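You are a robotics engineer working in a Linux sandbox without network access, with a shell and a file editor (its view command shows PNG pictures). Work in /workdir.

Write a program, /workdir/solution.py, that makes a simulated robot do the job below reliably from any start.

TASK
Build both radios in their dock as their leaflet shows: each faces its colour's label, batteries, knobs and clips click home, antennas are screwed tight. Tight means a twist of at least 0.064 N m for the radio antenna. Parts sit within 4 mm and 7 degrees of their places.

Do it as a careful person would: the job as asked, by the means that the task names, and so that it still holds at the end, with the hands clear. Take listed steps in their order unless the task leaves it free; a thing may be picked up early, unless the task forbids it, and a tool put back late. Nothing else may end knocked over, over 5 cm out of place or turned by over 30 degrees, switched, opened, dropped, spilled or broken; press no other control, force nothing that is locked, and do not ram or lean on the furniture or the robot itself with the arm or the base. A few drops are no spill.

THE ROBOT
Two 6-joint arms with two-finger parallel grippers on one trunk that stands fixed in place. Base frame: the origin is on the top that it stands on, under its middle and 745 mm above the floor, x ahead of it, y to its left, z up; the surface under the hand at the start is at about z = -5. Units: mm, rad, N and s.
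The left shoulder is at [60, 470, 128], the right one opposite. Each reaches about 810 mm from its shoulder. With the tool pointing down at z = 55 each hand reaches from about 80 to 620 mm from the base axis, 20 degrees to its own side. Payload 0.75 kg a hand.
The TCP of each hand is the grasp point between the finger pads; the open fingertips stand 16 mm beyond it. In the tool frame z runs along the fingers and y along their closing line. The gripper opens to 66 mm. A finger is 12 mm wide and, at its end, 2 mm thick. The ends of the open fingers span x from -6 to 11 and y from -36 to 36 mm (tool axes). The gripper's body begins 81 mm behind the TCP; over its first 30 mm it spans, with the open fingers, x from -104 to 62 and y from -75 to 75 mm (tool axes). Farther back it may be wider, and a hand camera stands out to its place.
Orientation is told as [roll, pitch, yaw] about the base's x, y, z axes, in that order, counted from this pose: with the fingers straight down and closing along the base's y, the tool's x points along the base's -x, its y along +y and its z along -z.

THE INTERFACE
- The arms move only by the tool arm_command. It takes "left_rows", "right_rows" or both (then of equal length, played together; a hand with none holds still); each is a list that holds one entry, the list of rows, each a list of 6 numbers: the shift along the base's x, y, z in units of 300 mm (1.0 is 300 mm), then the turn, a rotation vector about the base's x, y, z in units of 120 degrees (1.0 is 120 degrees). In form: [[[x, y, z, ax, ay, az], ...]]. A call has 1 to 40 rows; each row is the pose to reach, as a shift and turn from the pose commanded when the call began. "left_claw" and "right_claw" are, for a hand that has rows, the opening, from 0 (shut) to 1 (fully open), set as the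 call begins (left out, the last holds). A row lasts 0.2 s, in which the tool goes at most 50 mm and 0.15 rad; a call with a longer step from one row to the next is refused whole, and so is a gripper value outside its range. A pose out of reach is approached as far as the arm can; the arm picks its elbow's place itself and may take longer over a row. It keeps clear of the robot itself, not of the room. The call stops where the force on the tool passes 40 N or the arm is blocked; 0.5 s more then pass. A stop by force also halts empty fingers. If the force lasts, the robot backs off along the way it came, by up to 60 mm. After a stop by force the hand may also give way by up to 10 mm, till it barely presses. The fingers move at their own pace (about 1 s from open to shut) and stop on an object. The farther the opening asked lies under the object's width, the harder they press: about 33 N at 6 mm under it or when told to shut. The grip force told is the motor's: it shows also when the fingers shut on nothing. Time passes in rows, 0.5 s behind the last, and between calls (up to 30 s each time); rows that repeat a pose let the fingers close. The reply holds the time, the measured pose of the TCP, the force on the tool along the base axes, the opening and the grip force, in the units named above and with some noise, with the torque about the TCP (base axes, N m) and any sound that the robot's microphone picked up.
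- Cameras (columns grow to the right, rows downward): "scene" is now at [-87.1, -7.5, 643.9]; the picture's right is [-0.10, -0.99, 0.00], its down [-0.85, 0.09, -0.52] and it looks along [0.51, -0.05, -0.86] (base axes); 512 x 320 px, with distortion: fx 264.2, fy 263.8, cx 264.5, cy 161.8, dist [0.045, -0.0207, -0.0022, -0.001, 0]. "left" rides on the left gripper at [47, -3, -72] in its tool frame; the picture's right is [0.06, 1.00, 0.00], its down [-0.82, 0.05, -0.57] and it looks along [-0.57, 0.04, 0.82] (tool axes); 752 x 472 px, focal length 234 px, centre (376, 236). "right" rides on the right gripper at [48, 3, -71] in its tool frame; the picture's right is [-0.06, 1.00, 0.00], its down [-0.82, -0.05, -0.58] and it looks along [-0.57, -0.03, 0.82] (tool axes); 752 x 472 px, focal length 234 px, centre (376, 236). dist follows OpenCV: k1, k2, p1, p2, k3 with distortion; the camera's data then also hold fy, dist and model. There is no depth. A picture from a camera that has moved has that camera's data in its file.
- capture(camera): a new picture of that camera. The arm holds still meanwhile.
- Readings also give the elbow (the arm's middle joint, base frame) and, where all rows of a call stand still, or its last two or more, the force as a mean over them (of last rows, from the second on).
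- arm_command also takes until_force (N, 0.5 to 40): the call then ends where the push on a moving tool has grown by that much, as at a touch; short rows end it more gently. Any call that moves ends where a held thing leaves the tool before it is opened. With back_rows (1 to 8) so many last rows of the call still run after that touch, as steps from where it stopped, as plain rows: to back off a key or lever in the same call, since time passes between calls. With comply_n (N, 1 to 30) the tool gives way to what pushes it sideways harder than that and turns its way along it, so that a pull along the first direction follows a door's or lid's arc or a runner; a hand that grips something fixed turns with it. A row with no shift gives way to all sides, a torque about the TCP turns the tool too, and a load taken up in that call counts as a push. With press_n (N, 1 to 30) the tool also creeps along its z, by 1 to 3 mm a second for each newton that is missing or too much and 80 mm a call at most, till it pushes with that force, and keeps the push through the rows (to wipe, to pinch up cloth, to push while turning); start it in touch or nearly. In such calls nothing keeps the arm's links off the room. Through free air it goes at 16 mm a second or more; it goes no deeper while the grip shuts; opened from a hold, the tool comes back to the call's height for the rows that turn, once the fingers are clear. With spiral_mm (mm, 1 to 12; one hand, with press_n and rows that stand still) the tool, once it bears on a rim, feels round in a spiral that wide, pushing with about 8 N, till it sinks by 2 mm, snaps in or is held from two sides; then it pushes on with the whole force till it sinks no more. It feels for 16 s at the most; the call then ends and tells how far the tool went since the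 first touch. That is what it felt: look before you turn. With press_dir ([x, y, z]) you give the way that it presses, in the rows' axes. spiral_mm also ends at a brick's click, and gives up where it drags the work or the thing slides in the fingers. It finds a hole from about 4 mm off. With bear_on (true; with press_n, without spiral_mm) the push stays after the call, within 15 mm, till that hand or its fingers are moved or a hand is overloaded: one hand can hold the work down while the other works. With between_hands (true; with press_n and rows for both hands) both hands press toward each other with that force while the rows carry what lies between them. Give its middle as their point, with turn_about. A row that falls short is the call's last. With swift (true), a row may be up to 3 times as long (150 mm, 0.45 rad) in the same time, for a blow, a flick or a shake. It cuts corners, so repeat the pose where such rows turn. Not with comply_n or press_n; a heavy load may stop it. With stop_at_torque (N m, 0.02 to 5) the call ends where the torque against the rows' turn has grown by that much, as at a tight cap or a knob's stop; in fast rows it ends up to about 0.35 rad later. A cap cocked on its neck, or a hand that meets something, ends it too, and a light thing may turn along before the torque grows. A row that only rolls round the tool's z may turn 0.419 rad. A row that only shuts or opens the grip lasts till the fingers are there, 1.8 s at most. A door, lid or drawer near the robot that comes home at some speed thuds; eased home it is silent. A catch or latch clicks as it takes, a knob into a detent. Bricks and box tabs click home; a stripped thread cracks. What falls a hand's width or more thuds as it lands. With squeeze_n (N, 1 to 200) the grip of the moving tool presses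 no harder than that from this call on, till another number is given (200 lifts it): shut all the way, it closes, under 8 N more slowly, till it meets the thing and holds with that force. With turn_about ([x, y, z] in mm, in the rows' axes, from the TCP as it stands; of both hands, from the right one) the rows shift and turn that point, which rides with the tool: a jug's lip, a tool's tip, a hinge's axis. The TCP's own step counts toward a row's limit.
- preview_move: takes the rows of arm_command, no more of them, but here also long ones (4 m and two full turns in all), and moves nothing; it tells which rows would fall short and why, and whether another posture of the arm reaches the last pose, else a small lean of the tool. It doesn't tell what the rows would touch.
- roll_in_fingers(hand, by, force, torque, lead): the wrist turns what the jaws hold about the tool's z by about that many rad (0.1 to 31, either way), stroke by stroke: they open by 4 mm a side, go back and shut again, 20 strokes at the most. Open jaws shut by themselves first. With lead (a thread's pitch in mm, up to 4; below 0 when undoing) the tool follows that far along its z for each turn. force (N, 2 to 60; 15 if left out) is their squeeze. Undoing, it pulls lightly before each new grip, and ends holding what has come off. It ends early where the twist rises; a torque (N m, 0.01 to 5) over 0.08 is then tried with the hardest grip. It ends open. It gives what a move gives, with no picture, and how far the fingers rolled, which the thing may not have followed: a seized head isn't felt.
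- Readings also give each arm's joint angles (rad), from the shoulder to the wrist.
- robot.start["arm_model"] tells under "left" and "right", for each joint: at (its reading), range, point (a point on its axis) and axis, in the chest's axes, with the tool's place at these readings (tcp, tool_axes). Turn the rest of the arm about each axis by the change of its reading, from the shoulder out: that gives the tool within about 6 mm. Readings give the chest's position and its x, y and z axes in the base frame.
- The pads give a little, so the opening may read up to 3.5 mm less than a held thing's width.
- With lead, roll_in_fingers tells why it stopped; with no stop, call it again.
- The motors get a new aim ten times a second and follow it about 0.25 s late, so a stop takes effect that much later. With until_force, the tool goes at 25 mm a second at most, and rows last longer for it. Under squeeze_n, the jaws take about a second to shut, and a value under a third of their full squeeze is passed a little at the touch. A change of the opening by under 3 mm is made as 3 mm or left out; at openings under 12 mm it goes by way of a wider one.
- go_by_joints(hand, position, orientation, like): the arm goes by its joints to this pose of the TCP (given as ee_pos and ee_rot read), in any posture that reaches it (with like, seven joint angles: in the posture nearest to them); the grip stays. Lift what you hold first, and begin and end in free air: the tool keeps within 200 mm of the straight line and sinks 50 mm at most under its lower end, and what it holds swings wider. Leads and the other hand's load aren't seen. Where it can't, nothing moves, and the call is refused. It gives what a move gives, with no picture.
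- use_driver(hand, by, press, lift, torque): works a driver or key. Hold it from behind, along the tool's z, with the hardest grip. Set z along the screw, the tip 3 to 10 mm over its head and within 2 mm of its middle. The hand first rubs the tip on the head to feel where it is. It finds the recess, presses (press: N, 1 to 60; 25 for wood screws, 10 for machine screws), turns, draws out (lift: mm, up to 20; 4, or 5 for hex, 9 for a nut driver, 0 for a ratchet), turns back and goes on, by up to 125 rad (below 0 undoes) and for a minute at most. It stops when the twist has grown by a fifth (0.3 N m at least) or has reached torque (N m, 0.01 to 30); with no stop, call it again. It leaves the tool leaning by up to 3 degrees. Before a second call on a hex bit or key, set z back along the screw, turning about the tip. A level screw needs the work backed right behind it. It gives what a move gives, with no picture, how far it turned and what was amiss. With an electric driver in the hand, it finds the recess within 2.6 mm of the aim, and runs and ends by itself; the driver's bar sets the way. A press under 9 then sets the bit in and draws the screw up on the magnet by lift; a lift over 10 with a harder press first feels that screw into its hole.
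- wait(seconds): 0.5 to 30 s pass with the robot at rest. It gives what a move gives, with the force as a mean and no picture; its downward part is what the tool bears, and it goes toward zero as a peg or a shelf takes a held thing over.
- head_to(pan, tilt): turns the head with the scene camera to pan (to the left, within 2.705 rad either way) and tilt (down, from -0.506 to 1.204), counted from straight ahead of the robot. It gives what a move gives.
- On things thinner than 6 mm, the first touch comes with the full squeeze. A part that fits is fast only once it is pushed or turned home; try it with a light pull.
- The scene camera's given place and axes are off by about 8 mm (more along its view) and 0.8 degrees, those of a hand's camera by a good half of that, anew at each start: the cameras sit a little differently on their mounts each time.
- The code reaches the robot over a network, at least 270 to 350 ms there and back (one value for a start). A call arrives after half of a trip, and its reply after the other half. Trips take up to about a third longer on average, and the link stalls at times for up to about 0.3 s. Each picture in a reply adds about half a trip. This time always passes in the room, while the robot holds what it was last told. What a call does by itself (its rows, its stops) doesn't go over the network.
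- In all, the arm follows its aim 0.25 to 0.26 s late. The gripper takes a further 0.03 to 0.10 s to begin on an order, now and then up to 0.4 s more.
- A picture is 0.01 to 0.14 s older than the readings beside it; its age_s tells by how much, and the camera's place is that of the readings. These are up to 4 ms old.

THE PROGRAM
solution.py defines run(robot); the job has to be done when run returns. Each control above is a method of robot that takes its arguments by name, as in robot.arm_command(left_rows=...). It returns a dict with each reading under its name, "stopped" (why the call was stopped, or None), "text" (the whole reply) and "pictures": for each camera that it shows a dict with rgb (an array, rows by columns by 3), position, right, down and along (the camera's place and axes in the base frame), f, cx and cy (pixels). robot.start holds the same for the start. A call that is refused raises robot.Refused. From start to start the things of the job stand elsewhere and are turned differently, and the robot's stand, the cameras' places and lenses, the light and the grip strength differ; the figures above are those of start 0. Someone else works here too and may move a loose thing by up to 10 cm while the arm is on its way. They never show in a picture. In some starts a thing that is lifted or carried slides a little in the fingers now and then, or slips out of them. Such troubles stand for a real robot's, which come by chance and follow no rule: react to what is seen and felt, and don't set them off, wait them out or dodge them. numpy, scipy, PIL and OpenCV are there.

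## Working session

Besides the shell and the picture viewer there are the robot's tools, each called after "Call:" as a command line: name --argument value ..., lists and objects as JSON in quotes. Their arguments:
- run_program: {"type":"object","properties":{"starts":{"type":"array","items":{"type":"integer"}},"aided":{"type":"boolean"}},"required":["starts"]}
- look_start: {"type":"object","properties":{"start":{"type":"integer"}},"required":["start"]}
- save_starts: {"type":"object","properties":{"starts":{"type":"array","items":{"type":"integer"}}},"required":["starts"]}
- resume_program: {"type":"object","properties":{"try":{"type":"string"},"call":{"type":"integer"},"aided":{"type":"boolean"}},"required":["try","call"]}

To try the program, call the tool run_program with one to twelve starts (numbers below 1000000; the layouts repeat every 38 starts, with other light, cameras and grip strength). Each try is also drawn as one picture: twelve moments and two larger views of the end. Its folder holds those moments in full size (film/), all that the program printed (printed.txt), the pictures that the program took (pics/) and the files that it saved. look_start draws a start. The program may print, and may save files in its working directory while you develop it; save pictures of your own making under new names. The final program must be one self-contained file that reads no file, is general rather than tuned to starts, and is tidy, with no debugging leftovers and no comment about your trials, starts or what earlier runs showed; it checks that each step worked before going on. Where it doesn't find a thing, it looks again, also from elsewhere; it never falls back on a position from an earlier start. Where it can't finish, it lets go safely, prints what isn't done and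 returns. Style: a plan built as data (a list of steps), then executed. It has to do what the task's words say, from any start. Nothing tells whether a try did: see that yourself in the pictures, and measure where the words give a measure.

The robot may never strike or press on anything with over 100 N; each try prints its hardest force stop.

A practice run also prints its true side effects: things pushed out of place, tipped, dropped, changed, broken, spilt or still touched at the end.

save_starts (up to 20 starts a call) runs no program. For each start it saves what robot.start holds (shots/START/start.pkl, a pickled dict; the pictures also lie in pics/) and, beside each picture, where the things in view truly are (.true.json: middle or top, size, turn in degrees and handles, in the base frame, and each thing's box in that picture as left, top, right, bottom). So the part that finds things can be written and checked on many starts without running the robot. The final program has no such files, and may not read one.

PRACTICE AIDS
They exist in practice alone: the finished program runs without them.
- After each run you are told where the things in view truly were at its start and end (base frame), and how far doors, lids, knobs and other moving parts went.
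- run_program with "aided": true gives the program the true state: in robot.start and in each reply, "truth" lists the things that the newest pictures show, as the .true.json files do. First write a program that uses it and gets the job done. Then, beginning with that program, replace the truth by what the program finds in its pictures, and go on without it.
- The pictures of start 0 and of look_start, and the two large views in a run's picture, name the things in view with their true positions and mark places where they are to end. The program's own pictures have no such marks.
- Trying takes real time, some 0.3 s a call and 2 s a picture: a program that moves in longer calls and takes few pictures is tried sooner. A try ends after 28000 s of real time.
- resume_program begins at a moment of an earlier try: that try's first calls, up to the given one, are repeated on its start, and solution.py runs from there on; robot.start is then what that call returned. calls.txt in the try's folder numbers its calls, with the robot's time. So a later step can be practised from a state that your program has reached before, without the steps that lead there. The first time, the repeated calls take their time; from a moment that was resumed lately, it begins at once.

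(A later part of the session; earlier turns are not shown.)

```bash
cd /workdir && cat src/c_vision.py src/d_arm.py
```

```text
# ---------------------------------------------------------------- pictures and outlines

def camera_pose(picture):
    turn = np.stack([picture["right"], picture["down"], picture["along"]], 1)
    return pose(picture["position"], rot(rotvec(turn)))


def sample(image, pixels, smooth=True, outside=None):
    """The image's values at these pixels (an array of any shape whose last axis is column, row)."""
    flat = pixels.reshape(-1, 2).astype(np.float32)
    rows = np.pad(flat, ((0, 1024 - len(flat) % 1024), (0, 0))).reshape(-1, 1024, 2)
    border = dict(borderMode=cv2.BORDER_REPLICATE) if outside is None else dict(borderValue=(outside,) * 4)
    values = cv2.remap(image, np.clip(rows, -9, 9999), None, int(smooth), **border)
    return values.reshape((-1,) + image.shape[2:])[:len(flat)].reshape(pixels.shape[:-1] + image.shape[2:])


class View:
    """A picture without distortion, and the pose of the camera that took it."""

    def __init__(self, picture, frame):
        self.rgb, self.f, self.pose = np.ascontiguousarray(picture["rgb"], np.uint8), picture["f"], frame
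        self.centre = np.array([picture["cx"], picture["cy"]]) - .5
        if "dist" in picture:
            lens = np.array([[self.f, 0, self.centre[0]], [0, picture["fy"], self.centre[1]], [0, 0, 1]])
            plain = lens.copy()
            plain[1, 1] = self.f
            self.rgb = cv2.undistort(self.rgb, lens, np.array(picture["dist"], float), None, plain)
        self.blind = np.zeros(self.rgb.shape[:2], np.uint8)

    @property
    def eye(self):
        return self.pose[:3, 3]

    def project(self, points):
        local = carry(inv(self.pose), points)
        return self.f * local[..., :2] / np.maximum(local[..., 2:], 1e-3) + self.centre

    def on_level(self, pixels, height):
        """Where the rays of these pixels meet the level plane at that height."""
        rays = np.c_[(pixels - self.centre) / self.f, np.ones(len(pixels))] @ self.pose[:3, :3].T
        return self.eye + rays * (height - self.eye[2]) / rays[:, 2:]

    def shows(self, points):
        return sample(self.blind, self.project(points), False, 1) == 0

    def cover(self, things, margin=0):
        """The mask of the pixels that the things take up, widened by a margin."""
        mask = np.zeros_like(self.blind)
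        for thing in things:
            eye = carry(inv(thing.pose), self.eye)
            for solid in thing.shape.solids:
                points = carry(thing.pose, np.vstack([solid.corners, solid.outline(eye)[0]]))
                points = points[(points - self.eye) @ self.pose[:3, 2] > 5]
                if len(points) > 2:
                    corners = cv2.convexHull(np.round(self.project(points) * 4).astype(np.int32))
                    cv2.fillConvexPoly(mask, corners, 1, shift=2)
        return cv2.dilate(mask, np.ones((2 * margin + 1,) * 2, np.uint8))

    def outline(self, thing, others=()):
        """The visible points of a thing's outline, the way out of it at each, and their inks."""
        eye = carry(inv(thing.pose), self.eye)
        rims = [(k, *solid.outline(eye)) for k, solid in enumerate(thing.shape.solids) if solid.ink != NONE]
        owner = np.concatenate([np.full(len(points), k) for k, points, _ in rims])
        points = carry(thing.pose, np.vstack([rim[1] for rim in rims]))
        out = np.vstack([rim[2] for rim in rims]) @ thing.pose[:3, :3].T
        seen = self.shows(points) & ~thing.hides(self.eye, points + .3 * out, owner)
        for other in others:
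            if other is not thing and seen.any():
                seen[seen] = ~other.hides(self.eye, points[seen] + .3 * out[seen])
        inks = np.array([solid.ink for solid in thing.shape.solids])[owner]
        return points[seen], out[seen], inks[seen]

    def outlines(self, things, others=()):
        return [np.concatenate(column) for column in zip(*[self.outline(t, [*things, *others]) for t in things])]

    def edges(self, points, out, inks, reach):
        """How many pixels beyond each outline point the picture has its edge, and how clear it is (0 to 1)."""
        normal = unit((out @ self.pose[:3, :3])[:, :2])[:, None]
        k = 2 if reach < 8 else 1
        steps = np.arange(-reach - 1.5, reach + 1.6, 1 / k)
        pixels = self.project(points)[:, None] + normal * steps[:, None]
        colours = np.mean([sample(self.rgb, pixels + n * normal[..., ::-1] * (-1, 1)) for n in (-1, 0, 1)], 0)
        tone, light = (colours * INKS[inks][:, None]).sum(2), colours.mean(2)
        drop = tone[:, :-2 * k] - tone[:, 2 * k:]
        drop[inks == GREY] = np.abs(drop[inks == GREY])
        drop *= sample(self.blind, pixels[:, k:-k], False, 1) == 0
        steps, contrast = steps[k:-k], drop / (light[:, k:-k] + 15)
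        peak = (drop[:, 1:-1] >= drop[:, :-2]) & (drop[:, 1:-1] > drop[:, 2:])
        merit = peak * np.sqrt(np.maximum(contrast[:, 1:-1], 0)) * np.exp(-.5 * (steps[1:-1] / reach) ** 2)
        row, best = np.arange(len(points)), merit.argmax(1) + 1
        before, at, after = drop[row, best - 1], drop[row, best], drop[row, best + 1]
        offset = steps[best] + np.clip(.5 * (before - after) / np.minimum(before - 2 * at + after, -1e-6), -.5, .5) / k
        inner, outer = light[row, np.maximum(best - k, 0)], light[row, np.minimum(best + 3 * k, light.shape[1] - 1)]
        glare = .9 * (outer - inner) / (outer + inner + 1)  # the brighter side spreads into the darker
        return offset + glare, np.clip((contrast[row, best] - .04) / .2, 0, 1) * (merit.max(1) > 0)

    def pull(self, outline, pivot, reach):
        """Normal equations (6 x 7) for the step about the pivot that lays an outline on the picture's edges."""
        points, out, inks = outline
        if not len(points):
            return np.zeros((6, 7))
        offset, clear = self.edges(points, out, inks, reach)
        scale = max(reach / 4, .5)
        weight = clear / (1 + (offset / scale) ** 2) ** 2 / (2 * scale) ** 2
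        depth = (points - self.eye) @ self.pose[:3, 2]
        gain = out * (self.f / depth / length((out @ self.pose[:3, :3])[:, :2]))[:, None]
        rows = np.c_[gain, np.cross(points - pivot, gain)]
        return (rows * weight[:, None]).T @ np.c_[rows, offset]

    def support(self, outline):
        """For each outline point, whether the picture has an edge there."""
        if not len(outline[0]):
            return np.zeros(0, bool)
        offset, clear = self.edges(*outline, 3)
        return (np.abs(offset) < 1.2) & (clear > .1)


def settle(frame, pull, reaches, spread, prior=None):
    """Moves a pose onto the pictures' edges; pull(pose, reach) gives the normal equations."""
    prior, stiffness = frame if prior is None else prior, np.linalg.inv(spread)
    for reach in reaches:
        system = pull(frame, reach)
        frame = moved(frame, np.linalg.solve(system[:, :6] + stiffness, system[:, 6] + stiffness @ change(frame, prior)))
    return frame


def hunt(frame, spread, merit, rounds, count=400):
    """Random search that narrows in on the pose of highest merit(poses, round)."""
    mean = np.zeros(6)
    for stage in rounds:
        steps = mean + DICE.standard_normal((count, 6)) @ np.linalg.cholesky(spread + doubt(.01, .001)).T
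        best = steps[np.argsort(-merit(moved(frame, steps), stage))[:count // 16]]
        mean, spread = best.mean(0), 1.2 * np.cov(best.T) + .05 * spread
    return moved(frame, mean)


def fixture_pull(view, others, reach):
    system = view.pull(view.outlines(FIXTURES, others), view.eye, reach)
    system[:, 6] *= -1
    return system


def locate_camera(view, spread, others=()):
    """Finds a view's pose from the dock and the board; returns the share of their outline that fits."""
    prior = view.pose
    points, out, inks = view.outlines([DOCK, BOARD], others)
    chosen = DICE.permutation(np.flatnonzero(length(points - view.eye) < 2 * view.eye[2] + 100))[:400]
    if len(chosen) < 20:
        return 0.0
    points, inks, normal = points[chosen], INKS[inks[chosen]], unit((out[chosen] @ prior[:3, :3])[:, :2])

    def seen_from(frames):
        return view.project(carry(prior @ inv(frames), points))

    def merit(frames, blur):
        image, pixels = cv2.GaussianBlur(view.rgb, (0, 0), blur * .6).astype(np.float32), seen_from(frames)
        drop = ((sample(image, pixels - normal * blur) - sample(image, pixels + normal * blur)) * inks).sum(2)
        return (np.tanh(drop / 60) * (sample(view.blind, pixels, False, 1) == 0)).mean(1)

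    def pull(frame, reach):
        view.pose = frame
        return fixture_pull(view, others, reach)

    scatter = np.median(length(seen_from(moved(prior, DICE.multivariate_normal(np.zeros(6), spread, 30))).std(0)))
    start = hunt(prior, spread, merit, (7, 7, 5, 5, 4, 3, 2), 600) if scatter > 2.5 else prior
    view.pose = settle(start, pull, (7, 5, 3, 2, 2) if scatter > 1 else (5, 3, 2), spread, prior)
    fits = view.support(view.outlines([DOCK, BOARD], others))
    return fits.sum() / max(len(fits), 1)


# ---------------------------------------------------------------- an arm

UPPER_ARM, FOREARM, HAND = np.array([59.55, 0, 300]), 300.0, 199.7
LOWEST = np.array([-3.0, -1.7, .47, -2.6, .3, -2.97])
HIGHEST = np.array([3.0, 1.17, 2.95, 2.6, 2.1, 2.97])
SAG = np.array([0, -.016, 0, 0, 0, 0])  # by how much a joint's aim has to lead it against gravity
FRICTION = np.array([.0015, .010, .004, .0015, .003, .002])  # and against friction, either way
DOWN = np.diag([-1.0, 1, -1])


def links(joints):
    """Elbow and tool pose, seen from the shoulder."""
    q = np.moveaxis(np.asarray(joints), -1, 0)[..., None]
    waist = rot(Z * q[0])
    elbow, forearm = waist @ rot(Y * q[1]) @ UPPER_ARM, waist @ rot(Y * (q[1] + q[2]))
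    hand = forearm @ rot(Z * q[3]) @ rot(Y * q[4]) @ rot(Z * q[5])
    return elbow, pose(elbow + forearm[..., 2] * FOREARM + hand[..., 2] * HAND, hand)


def joints_for(tool):
    """The joint angles for a tool pose seen from the shoulder; out of reach, the elbow comes out straight."""
    x, y, z = np.moveaxis(tool[..., :3, 3] - tool[..., :3, 2] * HAND, -1, 0)
    span, upper, crank = np.sqrt(x * x + y * y + z * z), length(UPPER_ARM), np.arctan2(UPPER_ARM[0], UPPER_ARM[2])
    waist = np.arctan2(y, x)
    lean = np.arctan2(np.hypot(x, y), z)
    lean -= np.arccos(np.clip((upper ** 2 + span ** 2 - FOREARM ** 2) / (2 * upper * span), -1, 1))
    bend = np.arccos(np.clip((span ** 2 - upper ** 2 - FOREARM ** 2) / (2 * upper * FOREARM), -1, 1))
    m = (rot(Z * waist[..., None]) @ rot(Y * (lean + bend)[..., None])).swapaxes(-1, -2) @ tool[..., :3, :3]
    return np.stack([waist, lean - crank, bend + crank, np.arctan2(m[..., 1, 2], m[..., 0, 2]),
                     np.arccos(np.clip(m[..., 2, 2], -1, 1)), np.arctan2(m[..., 2, 1], -m[..., 2, 0])], -1)


def within_limits(joints):
    bracket_free = (joints[..., 4] < 1.8) | (np.abs(joints[..., 5]) < 2.1)
    return ((joints > LOWEST) & (joints < HIGHEST)).all(-1) & bracket_free


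class Calibration:
    """Learns from the hand's pictures where the shoulder, the joints' zeros and the camera truly are."""

    LOOSE = np.r_[[12] * 3, [1.2 * DEG] * 3, np.array([.1, 1, 1, 4, 2, 2]) * DEG, [4] * 3, [.7 * DEG] * 3]
    NOISE = doubt(.35, .08)

    def __init__(self, shoulder, mount):
        self.nominal = shoulder, mount
        self.errors, self.spread = np.zeros(18), np.diag(self.LOOSE ** 2)
        self.sightings, self.finger_sighting = [], None

    def shoulder(self, errors=None):
        return moved(self.nominal[0], (self.errors if errors is None else errors)[..., :6])

    def mount(self, errors=None):
        return moved(self.nominal[1], (self.errors if errors is None else errors)[..., 12:])

    def tool(self, joints, errors=None):
        errors = self.errors if errors is None else errors
        return self.shoulder(errors) @ links(joints + errors[..., 6:12])[1]

    def elbow(self, joints):
        return carry(self.shoulder(), links(joints + self.errors[6:12])[0])

    def camera(self, joints, errors=None):
        return self.tool(joints, errors) @ self.mount(errors)

    def joints(self, tool):
        return joints_for(inv(self.shoulder()) @ tool) - self.errors[6:12]

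    def slopes(self, model):
        """How a pose that depends on the errors changes with each of them (... x 6 x 18)."""
        trials = self.errors + np.diag(self.LOOSE) * 1e-3
        here = model(self.errors)
        steps = change(here, model(trials.reshape((18,) + (1,) * (here.ndim - 2) + (18,))))
        return np.moveaxis(steps, 0, -1) / (self.LOOSE * 1e-3)

    def camera_doubt(self, joints):
        slopes = self.slopes(lambda errors: self.camera(joints, errors))
        return slopes @ self.spread @ slopes.T + self.NOISE

    def add(self, joints, camera, system):
        """Takes in that the camera was found at that pose, with the normal equations that held it there."""
        self.sightings.append((joints, camera, np.linalg.solve(np.eye(6) + system[:, :6] @ self.NOISE, system)))
        self.solve()

    def add_fingers(self, mount, system):
        self.finger_sighting = mount, np.linalg.solve(np.eye(6) + system[:, :6] @ doubt(.15, .03), system)
        self.solve()

    def solve(self):
        joints, cameras, systems = (np.array(column) for column in zip(*self.sightings))
        terms = [(lambda errors: self.camera(joints, errors), cameras, systems)]
        if self.finger_sighting:
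            terms.append((lambda errors: self.mount(errors) @ np.eye(4)[None], *(a[None] for a in self.finger_sighting)))
        for robust in (0, 1, 1):
            matrix, vector = np.diag(self.LOOSE ** -2.0), -self.errors / self.LOOSE ** 2
            for model, found, system in terms:
                miss, slopes = change(found, model(self.errors))[..., None], self.slopes(model)
                strain = system[..., :6] @ miss
                trusted = slopes.swapaxes(1, 2) / (1 + robust * (miss * strain).sum(1) / 20)[..., None]
                matrix += (trusted @ system[..., :6] @ slopes).sum(0)
                vector += (trusted @ (system[..., 6:] - strain)).sum(0)[:, 0]
            self.spread = np.linalg.inv(matrix)
            self.errors = self.errors + self.spread @ vector


class Arm:
    """One arm: its readings, its moves in the dock's frame and its camera."""

    def __init__(self, robot, side):
        self.robot, self.side, self.name = robot, side, "left" if side < 0 else "right"
        self.shoulder = pose((60, -470 * side, 128))
        self.read(robot.start)
        self.lead = np.clip(0, SAG - FRICTION, SAG + FRICTION)  # of each joint's aim over the joint
        self.mount = inv(self.shoulder @ links(self.joints)[1]) @ camera_pose(robot.start["pictures"][self.name])
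        self.rest = joints_for(pose((210, 0, 170), DOWN))
        self.model = self.load = self.grasp = None

    def read(self, reply):
        turn = Rotation.from_euler("xyz", reply[self.name + "_ee_rot"]).as_matrix() @ DOWN
        self.joints = joints_for(inv(self.shoulder) @ pose(reply[self.name + "_ee_pos"], turn))
        self.gap, self.force = reply[self.name + "_finger_gap"], np.array(reply[self.name + "_wrist_force"])
        return reply

    @property
    def tool(self):
        return self.model.tool(self.joints)

    def follow(self, path, gap=None, dwell=1, **options):
        """Goes through these joint angles, one a row, aiming ahead of each joint by what it trails."""
        if gap is not None:
            options[self.name + "_claw"] = float(np.clip(gap / OPEN, 0, 1))
        steps = np.diff([self.joints, *path], axis=0)
        aims = path + SAG + FRICTION * np.sign(steps) * (np.abs(steps) > 5e-4)
        aims = np.vstack([aims] + [aims[-1]] * dwell)
        for batch in np.split(aims, range(40, len(aims), 40)):
            rows = change(links(self.joints + self.lead)[1], links(batch)[1]) / np.repeat([300, 120 * DEG], 3)
            reply = self.read(self.robot.arm_command(**{self.name + "_rows": [rows.tolist()]}, **options))
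            self.lead = np.clip(0 if reply["stopped"] else batch[-1] - self.joints, SAG - FRICTION, SAG + FRICTION)
            if reply["stopped"]:
                return reply
        sliding = np.abs(steps[-2:].sum(0)) > 2 * FRICTION + .005
        self.lead = np.where(sliding, aims[-1] - path[-1], self.lead)
        return reply

    def stay(self, rows, gap=None, **options):
        if gap is not None:
            options[self.name + "_claw"] = float(np.clip(gap / OPEN, 0, 1))
        return self.read(self.robot.arm_command(**{self.name + "_rows": [[[0] * 6] * rows]}, **options))

    def paced(self, corners, speed=34.0):
        """Rows along straight pieces between joint angles, gathering and losing speed gently."""
        corners = [self.joints, *corners]
        fine = np.vstack([np.linspace(a, b, 40) for a, b in zip(corners, corners[1:])])
        steps = change(links(fine[:-1])[1], links(fine[1:])[1])
        cost = np.max([length(steps[:, :3]) / speed, length(steps[:, 3:]) / .115, np.abs(np.diff(fine, axis=0)).max(1) / .16], 0)
        way = np.r_[0, np.cumsum(cost + 1e-9)]
        count = int(way[-1] + 1.9)
        pace = np.minimum(1, .55 * np.minimum(np.arange(count) + 1, count - np.arange(count)))
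        marks = np.cumsum(pace) / pace.sum() * way[-1]
        return np.stack([np.interp(marks, way, column) for column in fine.T], 1)

    def line(self, goal, start=None):
        """Joint angles along the straight line of the tool to a pose."""
        start = self.tool if start is None else start
        step = change(start, goal)
        count = int(max(length(step[:3]) / 8, length(step[3:]) / .08)) + 1
        return self.model.joints(moved(start, np.linspace(0, 1, count + 1)[1:, None] * step))

    def slide(self, goal, speed=12.0, **options):
        return self.follow(self.paced(self.line(goal), speed), **options)

    def trim(self, goal, point, within=.7, height=1.5):
        """Brings a point of the tool to where the goal has it; the outer joints, which stick least, do the last bit."""
        target, outer = carry(goal, point), np.eye(6)[2:5]
        for _ in range(6):
            miss = target - carry(self.tool, point)
            if length(miss[:2]) > 3.5 or length(change(self.tool, goal)[3:]) > 1.5 * DEG:
                self.slide(goal)
            elif length(miss[:2]) > within or abs(miss[2]) > height:
                slopes = (carry(self.model.tool(self.joints + 1e-3 * outer), [point])[:, 0] - target + miss) / 1e-3
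                used = slice(0 if abs(miss[2]) > .7 * height or abs(goal[2, 2]) < .9 else 1, 3)
                weight = np.array([1, 1, .5])
                step = np.linalg.lstsq((slopes[used] * weight).T, miss * weight, rcond=.1)[0] @ outer[used]
                self.follow([self.joints + .8 * step])
            else:
                break
        trace("trim", _, target - carry(self.tool, point), change(self.tool, goal)[3:] / DEG)  # DEBUG

    def grip(self, gap, **options):
        return self.stay(2, gap, **options)

    def capture(self):
        """A view from the hand's camera at the pose that the calibration expects."""
        picture = self.robot.capture(camera=self.name)["pictures"][self.name]
        view = View(picture, self.model.camera(self.joints))
        view.blind = view.cover(fingers_at(self.tool, self.gap), 4 if self.model.finger_sighting else 14)
        view.arm, view.joints = self, self.joints
        return view
```

```bash
cd /workdir && cat src/e_room.py src/f_finding.py src/g_bench.py src/h_planning.py
```

```text
# ---------------------------------------------------------------- keeping clear

def finger_balls():
    """Balls (x, y, z, radius) on the skin of a finger; y counts outward from the pad."""
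    sections = np.array([(-70, -25, 25, 6, 30), (-50, -31, 30, 6, 28), (-35, -26, 24, 5, 25),
                         (-15, -16.5, 16.5, 3, 17), (0, -9, 13, 1.2, 10), (16, -2, 9, 0, 2.5)])
    balls = []
    for z in (16, 12, 8, 4, 0, -5, -10, -15, -22, -29, -36, -44, -52, -61):
        x0, x1, y0, y1 = (np.interp(z, sections[:, 0], column) for column in sections.T[1:])
        spacing = 6 - (z - 16) / 10
        across = [(x, y) for x in np.linspace(x0, x1, int((x1 - x0) / spacing) + 2) for y in (y0, y1)]
        along = [(x, y) for x in (x0, x1) for y in np.linspace(y0, y1, int((y1 - y0) / spacing) + 2)[1:-1]]
        balls += [(x, y, z, 0) for x, y in across + along]
    return np.array(balls)


FINGER_BALLS = finger_balls()
HAND_BALLS = np.array([(x, y, -85, 20) for x in (-22, 0, 22) for y in np.linspace(-63, 63, 7)]
                      + [(x, y, -115, 29) for x in (-54, -79, -104) for y in (-13, 13)]
                      + [(0, 0, z, 40) for z in (-115, -145, -175, -205)] + [(47, 0, -82, 19)])
FOREARM_SHARES, FOREARM_RADIUS = np.linspace(0, .9, 8)[:, None], 42.0
ROBOT = Shape(lathe(0, 0, [(-20, 60), (50, 60)], spacing=30), lathe(0, 0, [(0, 35), (700, 35)], spacing=30),
              *[box((-160, 168), (s * 357, s * 580), (-20, 22), spacing=50) for s in SIDES],
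              *[lathe(60, s * 470, [(0, 105), (85, 92), (190, 75)], spacing=30) for s in SIDES])


def hand_balls(gap, load=None, grasp=None):
    """Balls that stand for the hand, and for the shape that it holds by that grasp, in the tool's frame."""
    balls = [(FINGER_BALLS + (0, gap / 2, 0, 0)) * (1, s, 1, 1) for s in SIDES] + [HAND_BALLS]
    if load is not None:
        balls.append(np.pad(carry(inv(grasp), load.points), ((0, 0), (0, 1))))
    return np.vstack(balls)


def room_for(centres, radii, things, within):
    """For each set of balls, how far it stays from the table and the things, up to `within`."""
    room = np.minimum((centres[..., 2] - radii).min(-1) - TABLE_Z, within)
    reach = within + np.max(radii)
    low, high = centres.min(1), centres.max(1)
    for thing in things:
        corners = carry(thing.pose, list(itertools.product(*zip(thing.shape.low, thing.shape.high))))
        near = (room > -3) & (low < corners.max(0) + reach).all(1) & (high > corners.min(0) - reach).all(1)
        if near.any():
            room[near] = np.minimum(room[near], (thing.distance(centres[near], reach) - radii).min(-1))
    return room


def hand_room(tools, balls, things, within=15.0):
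    return room_for(carry(tools, balls[:, :3]), balls[:, 3], things, within)


def forearm(arm, joints):
    elbows, wrists = arm.model.elbow(joints), carry(arm.model.tool(joints), [-Z * HAND])
    return elbows[:, None] * (1 - FOREARM_SHARES) + wrists * FOREARM_SHARES


def arm_room(arm, joints, balls, things, within=15.0):
    return np.minimum(hand_room(arm.model.tool(joints), balls, things, within),
                      room_for(forearm(arm, joints), FOREARM_RADIUS, things, within))


def arm_as_things(arm):
    """Coarse hulls around an arm's links, for the other arm to keep off."""
    star = np.array(list(itertools.product((-1, 1), repeat=3))) * .85
    balls, elbow = hand_balls(arm.gap), arm.model.elbow(arm.joints)
    hand = carry(arm.tool, (balls[:, None, :3] + star * (balls[:, None, 3:] + 3)).reshape(-1, 3))
    limbs = [np.vstack([end + star * FOREARM_RADIUS for end in (elbow, other)])
             for other in (carry(arm.tool, -Z * HAND), arm.model.shoulder()[:3, 3])]
    return [Thing(Shape(Solid(corners, spacing=30))) for corners in [hand] + limbs]


def find_way(arm, goal, balls, things):
    """Joint angles to pass on a free way to the goal, or None."""
    ends = np.array([arm.joints, goal])
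    room_at_ends = np.minimum(arm_room(arm, ends, balls, things, 20) - 1.5, 18)
    tips = arm.model.tool(ends)[:, :3, 3]

    def free(a, b):
        path = np.linspace(a, b, int(np.max(np.abs(b - a) * (6, 6, 5, 2, 2.5, 1.3)) * 6) + 2)
        away = length(arm.model.tool(path)[:, None, :3, 3] - tips)
        needed = np.minimum((room_at_ends + .15 * np.maximum(away - 10, 0)).min(1), 18)
        return within_limits(path[away.min(1) > 60]).all() and (arm_room(arm, path, balls, things, 20) >= needed).all()

    def raised(joints, by):
        higher = arm.model.joints(moved(arm.model.tool(joints), np.r_[Z * by, 0, 0, 0]))
        higher[[3, 5]] = np.where(np.abs(higher - joints)[[3, 5]].max() < 1, higher[[3, 5]], joints[[3, 5]])
        return np.clip(higher, LOWEST + .02, np.minimum(HIGHEST - .02, (9, 9, 9, 9, 1.78, 9)))

    if free(*ends):
        return [goal]
    for up, down in ((60, 0), (0, 60), (60, 60), (130, 0), (0, 130), (130, 60), (60, 130), (130, 130), (220, 220)):
        corners = [ends[0], raised(ends[0], up), raised(goal, down), goal]
        if all(free(a, b) for a, b in zip(corners, corners[1:])):
            return corners[1:]
    for _ in range(150):
        drawn = [raised(end, DICE.uniform(30, 200)) + DICE.normal(size=6) * (.15, .1, .1, .2, .1, .3)
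                 + DICE.uniform(0, .4) * np.array([0, -1, 1, 0, 0, 0]) for end in ends]
        corners = [ends[0], *np.clip(drawn, LOWEST + .02, HIGHEST - .02), goal]
        if all(free(a, b) for a, b in zip(corners, corners[1:])):
            return corners[1:]
    return None


# ---------------------------------------------------------------- finding things in pictures

def ink_masks(view):
    """Which pixels show each ink, judged against the colour of the bright ground."""
    rgb = cv2.GaussianBlur(view.rgb, (0, 0), .6).astype(np.float32)
    light = rgb.mean(2)
    white = np.median(rgb[light >= np.percentile(light[view.blind == 0], 70)], 0)
    red, green, blue = np.moveaxis(rgb / white, 2, 0)
    masks = {YELLOW: (np.minimum(red, green * 1.15) - blue > .1 + .25 * red) & (green > .62 * red) & (green < 1.05 * red),
             BLUE: (blue - red > .09 + .3 * blue) & (blue > 1.12 * green),
             RED: (red - np.maximum(green, blue) > .07 + .3 * red) & (green - blue < .17 * red)}
    masks[DARK] = (np.maximum(np.maximum(red, green), blue) < .56) & ~(masks[YELLOW] | masks[BLUE] | masks[RED])
    return masks


def peaks(values, width, count):
    """The indices of the highest local maxima, highest first."""
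    places = np.argwhere(values == ndimage.maximum_filter(values, width))
    return places[np.argsort(-values[tuple(places.T)])[:count]]


def find_dock(view):
    """The pose of the robot's base in the dock's frame, from a view whose pose is in the base frame; or None."""
    in_base, light = view.pose, view.rgb.mean(2)
    darker = cv2.GaussianBlur(light, (0, 0), view.f / 10) - cv2.GaussianBlur(light, (0, 0), view.f / 16)
    spots = [spot for spot in view.on_level(peaks(darker, 31, 12)[:, ::-1], 30) if spot[0] > 100 and length(spot) < 600]
    best = 0, in_base
    for heading, spot in itertools.product(sorted(range(-180, 180, 15), key=abs), spots[:3]):
        view.pose = inv(pose(spot * (1, 1, 0), rot(Z * (heading - 90) * DEG))) @ in_base
        lever = np.eye(6)
        lever[:3, 3:] = np.cross(view.eye, np.eye(3))
        share = locate_camera(view, lever @ doubt((14, 10, 10), (1, 1, 6)) @ lever.T)
        best = max(best, (share, view.pose), key=lambda found: found[0])
        if share > .8:
            break
    share, view.pose = best
    turn = rot(Z * change(in_base, view.pose)[5])
    return pose(view.eye - turn @ in_base[:3, 3], turn) if share > .6 else None


# ---------------------------------------------------------------- what the robot knows

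WORK_AREA = np.array([(x, y, 5.0) for x in range(-460, 461, 40) for y in range(-220, 201, 40)])


class Bench:
    """The arms, the things on the table and the pictures taken of them."""

    def __init__(self, robot):
        self.robot, self.arms = robot, [Arm(robot, side) for side in SIDES]
        self.scenery, self.parts, self.views = list(FIXTURES), [], []

    def other(self, arm):
        return self.arms[arm.side < 0]

    def things(self, *apart):
        return [thing for thing in self.scenery + self.parts if thing not in apart]

    def obstacles(self, arm, *apart):
        return self.things(arm.load, *apart) + arm_as_things(self.other(arm))

    def travel(self, arm, goal, gap=None):
        balls = hand_balls(max(arm.gap, gap or 0), arm.load and arm.load.shape, arm.grasp)
        way = find_way(arm, goal, balls, self.obstacles(arm))
        if way is None:
            raise Setback("no free way for the %s arm" % arm.name)
        reply = arm.follow(arm.paced(way), gap, dwell=2)
        if reply["stopped"]:
            raise Setback("the %s arm was stopped on its way: %s" % (arm.name, reply["stopped"]))

    def find_bearings(self):
        for arm in self.arms:
            arm.follow(arm.paced([arm.rest]), OPEN)
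        picture = self.robot.capture(camera="scene")["pictures"]["scene"]
        view = View(picture, camera_pose(picture))
        base = find_dock(view)
        self.scenery.append(Thing(ROBOT, base))
        self.scenery += [Thing(LEAFLET, pose((s * 220, 260, TABLE_Z))) for s in SIDES]
        for arm in self.arms:
            arm.model = Calibration(base @ arm.shoulder, arm.mount)
        self.scene = view

    def look(self, arm):
        view = arm.capture()
        view.share = locate_camera(view, arm.model.camera_doubt(arm.joints), self.parts)
        if view.share > .5:
            arm.model.add(arm.joints, view.pose, fixture_pull(view, self.parts, 2))
        self.views.append(view)
        return view

    def sweep(self, arm, points, count):
        """Takes pictures from high above that together show these points from several sides."""
        lean = rot(DICE.normal(size=(1500, 3)) * (.25, .25, 0))
        tools = pose(DICE.uniform((-460, -220, 190), (460, 130, 215), (1500, 3)),
                     lean @ rot(Z * DICE.uniform(-np.pi, np.pi, (1500, 1))) @ DOWN)
        joints = arm.model.joints(tools[lean[:, 2, 2] > .87])
        joints = joints[within_limits(joints)]
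        joints = joints[arm_room(arm, joints, hand_balls(OPEN), self.obstacles(arm), 40) >= 40]
        probe = View(self.robot.start["pictures"][arm.name], arm.mount)
        probe.blind = probe.cover(fingers_at(np.eye(4), OPEN), 20)
        cameras = arm.model.camera(joints)
        worth = probe.shows(carry(arm.mount @ inv(cameras), points))
        worth = worth * np.minimum(1, (280 / length(points - cameras[:, None, :3, 3])) ** 3)
        seen, views = np.zeros(len(points)), []
        for _ in range(count):
            novelty = np.min([length(joints - view.joints) for view in views] + [np.ones(len(joints))], 0)
            best = np.argmax(novelty * (worth / (.5 + seen) ** 2).sum(1))
            seen += worth[best]
            self.travel(arm, joints[best], OPEN)
            views.append(self.look(arm))
        return views

    def see_fingers(self, arm, views):
        """Calibrates the camera's mount by the fingers, which stand out in the mean of the views."""
        view = View(self.robot.start["pictures"][arm.name], arm.model.mount())
        view.rgb, fingers = np.mean([v.rgb for v in views], 0).astype(np.uint8), fingers_at(np.eye(4), OPEN)

        def pull(mount, reach):
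            view.pose = mount
            return view.pull(view.outlines(fingers), view.eye, reach) * np.r_[np.ones(6), -1]

        mount = settle(view.pose, pull, (14, 10, 7, 5, 3, 2, 2), arm.model.spread[12:, 12:] + doubt(.5, .2))
        arm.model.add_fingers(mount, pull(mount, 2))
        arm.mean_view = view

    def survey(self):
        for arm in self.arms:
            views = self.sweep(arm, DOCK.shape.points[::10], 3)
            views += self.sweep(arm, WORK_AREA[WORK_AREA[:, 0] * arm.side > 0], 6)
            self.see_fingers(arm, views)
            self.travel(arm, arm.rest)


# ---------------------------------------------------------------- choosing grasps

STAND_OFF = 50.0
SPINS = spin(Z * np.arange(0, 360, 15)[:, None] * DEG)


def backed(tool, by):
    return tool @ pose(-Z * by)


def lifted(tool, by):
    return pose(Z * by) @ tool


def opening(grip):
    return min(grip.width + 12, OPEN)


def levelled(frame):
    """A round part's pose, turned about its axis so that its x is level."""
    across = np.cross(Z, frame[:3, 2]) if abs(frame[2, 2]) < .98 else np.cross(Y, frame[:3, 2])
    return pose(frame[:3, 3], np.stack([unit(across), np.cross(frame[:3, 2], unit(across)), frame[:3, 2]], 1))


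def access_costs(arm, tools, gap, things):
    """For each tool pose, how awkward it is to come along the fingers and leave upward; inf if impossible."""
    costs = np.full(len(tools), np.inf)
    alive = np.flatnonzero(tools[:, 2, 2] < .1)
    stations = [tools, backed(tools, 12), backed(tools, 28), backed(tools, STAND_OFF), lifted(tools, 20), lifted(tools, 60)]
    if not len(alive):
        return costs
    joints = arm.model.joints(np.array(stations)[:, alive])
    good = within_limits(joints).all(0) & (np.abs(joints - joints[0]).max((0, 2)) < .8)
    alive, joints = alive[good], joints[:, good]
    room, balls = np.full(len(alive), 8.0), hand_balls(gap)
    for k in range(len(stations)):
        if (room > 1).any():
            room[room > 1] = np.minimum(room[room > 1], arm_room(arm, joints[k, room > 1], balls, things, 8))
    slack = np.minimum(joints - LOWEST, HIGHEST - joints).min((0, 2)) if len(alive) else 0
    awkward = 6 / np.maximum(room - .7, .1) + .1 / (slack + .08) + (1 + tools[alive, 2, 2]) * 2 + .6 / joints[0, :, 2]
    costs[alive] = np.where(room > 1, awkward, np.inf)
    return costs


def grip_costs(arm, kind, frame, things, wanted=None):
    """For each grip of a part at that pose, the cost of the best tool pose, and that pose."""
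    frames = levelled(frame) @ SPINS if kind.round else frame[None]
    tools = frames @ np.array([grip.pose for grip in kind.grips])[:, None]
    gaps, costs = np.array([opening(grip) for grip in kind.grips]), np.full(tools.shape[:2], np.inf)
    usable = (np.abs(tools[..., 2, 1]) < (.2 if kind.round else .75)) & (True if wanted is None else wanted[:, None])
    for gap in set(gaps):
        chosen = usable & (gaps == gap)[:, None]
        costs[chosen] = access_costs(arm, tools[chosen], gap, things)
    return costs.min(1), tools[np.arange(len(tools)), costs.argmin(1)]


Move = namedtuple("Move", "cost arm grip pick place")


def direct_move(bench, part, goal):
    moves = []
    for arm in bench.arms:
        things = bench.things(part)
        picking, picks = grip_costs(arm, part.kind, part.pose, things)
        placing, places = grip_costs(arm, part.kind, goal, things, np.isfinite(picking))
        costs = picking + placing + [grip.cost for grip in part.kind.grips]
        k = costs.argmin()
        moves.append(Move(costs[k], arm, part.kind.grips[k], picks[k], places[k]))
    return min(moves, key=lambda move: move.cost)
```

```bash
cd /workdir && cat dev/tools.py dev/x_survey.py dev/x_aid.py dev/x1.py dev/x2.py; ls runs shots | head -80
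```

```text
import sys,pickle,json,glob,time
sys.path.insert(0,'/workdir/dev')
from lib import *
import lib
from mont import mont
from tab import truth
np.set_printoptions(precision=2,suppress=True,linewidth=200)
def draw(v,things,z=2,bx=None,tag=None,col=(0,255,0),others=()):
    bx=bx or (0,0,v.rgb.shape[1],v.rgb.shape[0])
    im=cv2.warpAffine(v.rgb[...,::-1].copy(),np.array([[z,0,-bx[0]*z+(z-1)/2],[0,z,-bx[1]*z+(z-1)/2]],float),(int((bx[2]-bx[0])*z),int((bx[3]-bx[1])*z)),flags=cv2.INTER_CUBIC)
    if things:
        for p in (v.project(v.outlines(things,others)[0])+.5-bx[:2])*z-.5:cv2.circle(im,(int(p[0]*8),int(p[1]*8)),5,col,-1,cv2.LINE_AA,3)
    if tag is not None: cv2.putText(im,str(tag),(3,14),0,.5,(0,0,255),1)
    return im
def around(v,p,r):
    u=v.project(np.array(p)[None])[0];return (int(u[0])-r,int(u[1])-r,int(u[0])+r,int(u[1])+r)
def show(ims,cols,name='a'):cv2.imwrite(f'/workdir/pics/{name}.png',mont(ims,cols))
def true_dock(T):
    A=sorted([t['centre'] for t in T if 'antenna' in t['name']],key=lambda c:-c[1]);A=np.array(A,float)
    R=rot(swing(X,unit((A[-1]-A[0])*(1,1,0))));return pose((A[0]+A[-1])/2-R@(0,70,42.5),R)
HALF={'body':59,'battery':39,'clip':34,'grey':11,'red':8.5,'antenna':42.5,'leaflet':132.5}
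def true_pose(t,dock):
    h=[v for k,v in HALF.items() if k in t['name']]
    return inv(dock)@pose(t['centre'],rot(Z*t['yaw']*DEG)@rot(X*t['tilt']*DEG))@pose(-Z*(h[0] if h else 0))
class Fake:
    def __init__(s,start):s.start=start
    def capture(s,**k):return s.next
    def arm_command(s,**k):return s.start
def rebuild(run,upto=18):
    L=pickle.load(open(f'/workdir/runs/{run}/log.pkl','rb'));r=Fake(L[0][2]);b=Bench(r);b.truth={}
    for n,kw,o in L:
        if len(b.views)>=upto:break
        for t in o.get('truth') or []:b.truth[t['name'],tuple(np.round(np.array(t['centre'])/1))]=t
        r.next=o
        if n=='capture':
            if kw['camera']=='scene':b.find_bearings()
            else:
                a=b.arms[kw['camera']=='right'];b.look(a);vs=[v for v in b.views if v.arm is a]
                if len(vs)==9:b.see_fingers(a,vs)
        else:
            for a in b.arms:a.read(o)
    T=[]
    for t in b.truth.values():
        if not any(t['name']==u['name'] and length(np.subtract(t['centre'],u['centre']))<14 for u in T):T.append(t)
    b.truth=T;b.D=true_dock(T)
    return b
KN={'yellow radio body':YELLOW_BODY,'blue radio body':BLUE_BODY,'battery pack':BATTERIES,'belt clip':CLIPS,'grey channel knob':GREY_KNOBS,'red volume knob':RED_KNOBS,'radio antenna':ANTENNAS}
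def true_bench(s):
    st=pickle.load(open(f'/workdir/shots/{s}/start.pkl','rb'));b=Bench(Fake(st));T=truth(s);D=true_dock(T)
    b.scenery+=[Thing(ROBOT,inv(D))]+[Thing(LEAFLET,true_pose(t,D)) for t in T if 'leaf' in t['name']]
    for a in b.arms:a.model=Calibration(inv(D)@a.shoulder,a.mount);a.joints=a.rest
    b.parts=[Part(KN[t['name']],true_pose(t,D)) for t in T if t['name'] in KN]
    return b


import pickle
class Rec:
    """Wraps the robot, logs calls."""
    def __init__(s,r): s._r=r;s.start=r.start;s.Refused=r.Refused;s.log=[('start',{},r.start)]
    def __getattr__(s,n):
        def f(**kw):
            o=getattr(s._r,n)(**kw);s.log.append((n,kw,o));return o
        return f
def run(robot):
    robot=Rec(robot)
    try:
        b=Bench(robot);b.find_bearings();b.survey()
        print([round(v.share,2) for v in b.views])
    finally:
        pickle.dump(robot.log,open('log.pkl','wb'))


import pickle
np.set_printoptions(precision=2,suppress=True,linewidth=200)
class Rec:
    """Wraps the robot, logs calls."""
    def __init__(s,r): s._r=r;s.start=r.start;s.Refused=r.Refused;s.log=[('start',{},r.start)]
    def __getattr__(s,n):
        def f(**kw):
            o=getattr(s._r,n)(**kw);s.log.append((n,kw,o))
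            x=[l for l in o.get('text','').split('\n') if l and not l.startswith(('left','right','chest','head','time_s'))]
            if x and n!='capture':trace('  [%d %s]'%(len(s.log)-1,n),' | '.join(x)[:600])
            return o
        return f
def true_dock(T):
    A=sorted([t['centre'] for t in T if 'antenna' in t['name']],key=lambda c:-c[1]);A=np.array(A,float)
    R=rot(swing(X,unit((A[-1]-A[0])*(1,1,0))));return pose((A[0]+A[-1])/2-R@(0,70,42.5),R)
HALF={'body':59,'battery':39,'clip':34,'grey':11,'red':8.5,'antenna':42.5,'leaflet':132.5}
def true_pose(t,dock):
    h=[v for k,v in HALF.items() if k in t['name']]
    return inv(dock)@pose(t['centre'],rot(Z*t['yaw']*DEG)@rot(X*t['tilt']*DEG))@pose(-Z*(h[0] if h else 0))
KN={'yellow radio body':YELLOW_BODY,'blue radio body':BLUE_BODY,'battery pack':BATTERIES,'belt clip':CLIPS,'grey channel knob':GREY_KNOBS,'red volume knob':RED_KNOBS,'radio antenna':ANTENNAS}
def use_truth(b):
    T=[]
    for n,kw,o in b.robot.log:
        for t in o.get('truth') or []:
            if not any(t['name']==u['name'] and length(np.subtract(t['centre'],u['centre']))<14 for u in T):T.append(t)
    b.D=true_dock(T)
    b.scenery[-2:]=[Thing(LEAFLET,true_pose(t,b.D)) for t in T if 'leaf' in t['name']]
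    b.parts=[Part(KN[t['name']],true_pose(t,b.D)) for t in T if t['name'] in KN]
    for p in b.parts:p.views=list(b.views)
def tell(b,part):
    T=[t for t in b.robot.log[-1][2].get('truth') or [] if KN.get(t['name']) is part.kind]
    if T:
        t=min(T,key=lambda t:length(true_pose(t,b.D)[:3,3]-part.pose[:3,3]))
        trace('   truth',part.kind.name,true_pose(t,b.D)[:3,3],'tilt',t['tilt'],'rv',rotvec(true_pose(t,b.D)[:3,:3])/DEG,'| est',part.pose[:3,3],rotvec(part.pose[:3,:3])/DEG if not part.kind.round else part.pose[:3,2]/DEG)
import sys,types
_m=types.ModuleType('lib');_m.__dict__.update({k:v for k,v in globals().items() if not k.startswith('__')});sys.modules['lib']=_m
for _v in list(_m.__dict__.values()):
    if isinstance(_v,type) and _v.__module__ in('<run_path>','__main__'):_v.__module__='lib'
def _named(robot):
    d={k:v for k,v in _m.__dict__.items() if isinstance(v,(Shape,Thing,Kind))};d.update({'STAND%d'%i:t for i,t in enumerate(STANDS)});d['robot']=robot;return d
def save(b,name):
    ids={id(v):k for k,v in _named(b.robot).items()}
    class P(pickle.Pickler):
        def persistent_id(s,o):return ids.get(id(o))
    with open(name,'wb') as f:P(f).dump((b,b.robot.start))
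    trace('saved',name,'at call',len(b.robot.log)-1)
def restore(robot,name):
    class U(pickle.Unpickler):
        def persistent_load(s,k):return _named(robot)[k]
    b,robot.start=U(open(name,'rb')).load();return b
def refine(b,part,reaches=(4,3,2,2),spread=doubt(3,3)):
    def pull(frame,reach):
        part.pose=frame
        return sum(v.pull(v.outline(part,b.things()),frame[:3,3],reach) for v in part.views)
    part.pose=settle(part.pose,pull,reaches,spread)
PINCH=np.array([PAD_X,0,10.])
def in_hand(b,arm):
    part=arm.load;part.pose=arm.tool@inv(arm.grasp)
    view=b.look(arm);seen=view.pose;view.pose=arm.model.mount()
    held=Thing(part.shape);off=inv(pose(PINCH))@inv(arm.grasp0)
    def pull(frame,reach):
        held.pose=frame@off
        return view.pull(view.outline(held),frame[:3,3],reach)
    f=settle(inv(arm.grasp)@inv(off),pull,(10,7,5,3,2,2),doubt((1.5,.4,1.5),(1.5,5,1.5)),pose(PINCH))
    held.pose=f@off;sup=view.support(view.outline(held))
    trace('in hand',change(pose(PINCH),f)*[1,1,1,57,57,57],'support',sup.mean(),len(sup),'gap',arm.gap,'cam',change(arm.model.camera(arm.joints),seen)*[1,1,1,57,57,57],view.share)
    arm.grasp=inv(held.pose);view.pose=seen;part.pose=seen@inv(arm.model.mount())@held.pose
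    shot(b,view,[part]+[p for p in b.parts if p.fixed]+[DOCK]);tell(b,part)
    return view
def shot(b,v,things):
    z=2;im=cv2.resize(v.rgb[...,::-1],None,fx=z,fy=z,interpolation=cv2.INTER_CUBIC)
    for p in (v.project(v.outlines(things,b.parts)[0])+.5)*z-.5:cv2.circle(im,(int(p[0]*8),int(p[1]*8)),5,(0,255,0),-1,cv2.LINE_AA,3)
    cv2.imwrite('v%04d.jpg'%(len(b.robot.log)-1),im)
def take(b,part,goal):
    k=part.kind;part.kind=k._replace(grips=[g for g in k.grips if g.pose[2,2]<-.99]);m=direct_move(b,part,goal);part.kind=k
    arm=m.arm;trace('== take',k.name,arm.name,m.cost,m.grip.width)
    old=part.pose;b.travel(arm,arm.model.joints(backed(m.pick,STAND_OFF)),OPEN)
    v=b.look(arm);part.views.append(v);refine(b,part);shot(b,v,[part]);tell(b,part)
    pick=pose(part.middle-carry(old,part.shape.middle))@m.pick if k.round else part.pose@m.grip.pose
    arm.slide(backed(pick,30),gap=opening(m.grip));arm.trim(backed(pick,30),PINCH,1)
    arm.slide(pick,6);arm.trim(pick,PINCH)
    o=arm.grip(0);trace('gap',arm.gap,o[arm.name+'_finger_force'])
    arm.load=part;arm.grasp=arm.grasp0=m.grip.pose
    arm.slide(lifted(pick,60));in_hand(b,arm)
    return arm,m.place@inv(m.grip.pose),m
def hover(b,arm,goal,h):
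    part=arm.load
    b.travel(arm,arm.model.joints(lifted(goal,h+25)@arm.grasp));in_hand(b,arm)
    t=lifted(goal,h)@arm.grasp;arm.slide(t,6);v=in_hand(b,arm)
    t=arm.tool@arm.model.mount()@inv(v.pose)@lifted(goal,h)@arm.grasp
    arm.trim(t,inv(arm.grasp)[:3,3],.5);return t
def state(arm,tag=''):
    trace(tag,'bottom',(arm.tool@inv(arm.grasp))[:3,3] if arm.load else carry(arm.tool,[PAD_X,0,16]),'F',arm.force,'gap',arm.gap)
def letgo(b,arm,m):
    part=arm.load;part.pose=arm.tool@inv(arm.grasp);arm.grip(opening(m.grip));arm.load=None
    arm.slide(backed(arm.tool,STAND_OFF));arm.grip(OPEN)
    v=b.look(arm);part.views=[v];part.fixed=True;refine(b,part,(8,6,4,3,2,2));shot(b,v,[part]);tell(b,part)
def run(robot):
    robot=Rec(robot)
    try:
        b=restore(robot,'/workdir/runs/017_start5/state2.pkl');arm=b.arms[0];m=b.m;t=b.t;part=arm.load
        arm.slide(lifted(t,-14),4);state(arm)
        arm.grip(24);arm.load=None
        top=np.array([-69.5,-8,133+74.])
        def tr():
            o=robot.capture(camera='left');T=min([t for t in o['truth'] if 'ant' in t['name']],key=lambda t:-t['centre'][2]);return T['centre'],T['yaw'],T['tilt']
        for k,sq in enumerate((8,8,8,8,14,200)):
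            q=arm.joints.copy();q[5]=-2.6;arm.follow(arm.paced([q]))
            tool=pose(top,rot(swing(arm.tool[:3,2],-Z))@arm.tool[:3,:3]);arm.trim(tool,np.zeros(3))
            o=arm.grip(0,squeeze_n=sq);trace('squeeze',sq,o['left_finger_force'],arm.gap)
            for j in range(5 if k<4 else 2):
                ax=(arm.shoulder@links(arm.joints)[1])[:3,2];n=5 if k<4 else 2
                rows=[[0,0,0,*(ax*.2*(i+1)/(120*DEG))] for i in range(n)]
                o=arm.read(robot.arm_command(left_rows=[rows]))
                trace('q5',arm.joints[5],'M',round(float(np.dot(o['left_moment'],ax)),3),o['left_moment'],arm.force,arm.tool[:3,3],arm.gap,tr() if k>1 or j==4 else '')
            arm.grip(24)
    finally:
        pickle.dump(robot.log,open('log.pkl','wb'))
def run(robot):
    robot=Rec(robot);rng=np.random.default_rng(1)
    try:
        a=Arm(robot,1)
        q=joints_for(pose((220,400,50),DOWN));a.follow(a.paced([q]))
        def test(name,step,n=1,N=16,dw=1,**kw):
            E=[];Q=[]
            for k in range(N+2):
                r=np.array([np.array(step)*(-1)**k*(i+1)/n for i in list(range(n))+[n-1]*dw])/np.repeat([300,120*DEG*1000],3)
                a.read(robot.arm_command(right_rows=[r.tolist()],**kw));E.append(change(links(q)[1],links(a.joints)[1])*np.repeat([1,1000],3));Q.append(a.joints*1000)
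            E=np.array(E[2:]).reshape(-1,2,6);Q=np.array(Q[2:]).reshape(-1,2,6)
            trace('%-10s'%name,'travel',(E[:,0]-E[:,1]).mean(0),'sd',np.sqrt(E.var(0,ddof=1).mean(0)),'sdq',np.sqrt(Q.var(0,ddof=1).mean(0)))
        test('z.02',[0,0,.02,0,0,0],N=8);test('z.02x10',[0,0,.02,0,0,0],10,N=8);test('z.2',[0,0,.2,0,0,0],N=10);test('z.6',[0,0,.6,0,0,0],N=10);test('z2',[0,0,2,0,0,0]);test('z6',[0,0,6,0,0,0]);test('z6x20',[0,0,6,0,0,0],20);test('z20',[0,0,20,0,0,0],2)
        test('z6uf',[0,0,6,0,0,0],until_force=20);test('xyz12',[12,-4,12,0,0,0],2);test('r4',[0,0,0,4,0,0]);test('r40',[0,0,0,40,0,40])
    finally:
        pickle.dump(robot.log,open('log.pkl','wb'))
runs:
002_start1
004_start2
005_start2
006_start2
006_start29
006_start4
007_start2
007_start22
007_start4
008_start2
009_start2
010_start2
011_start2
012_start0
012_start5
013_start5
014_start2
015_start2
016_start5
017_start5
018_start5

shots:
0
1
10
11
12
13
14
15
16
17
18
19
2
20
21
22
23
24
25
26
27
28
29
3
30
31
32
33
34
35
36
37
4
5
6
7
8
9
```

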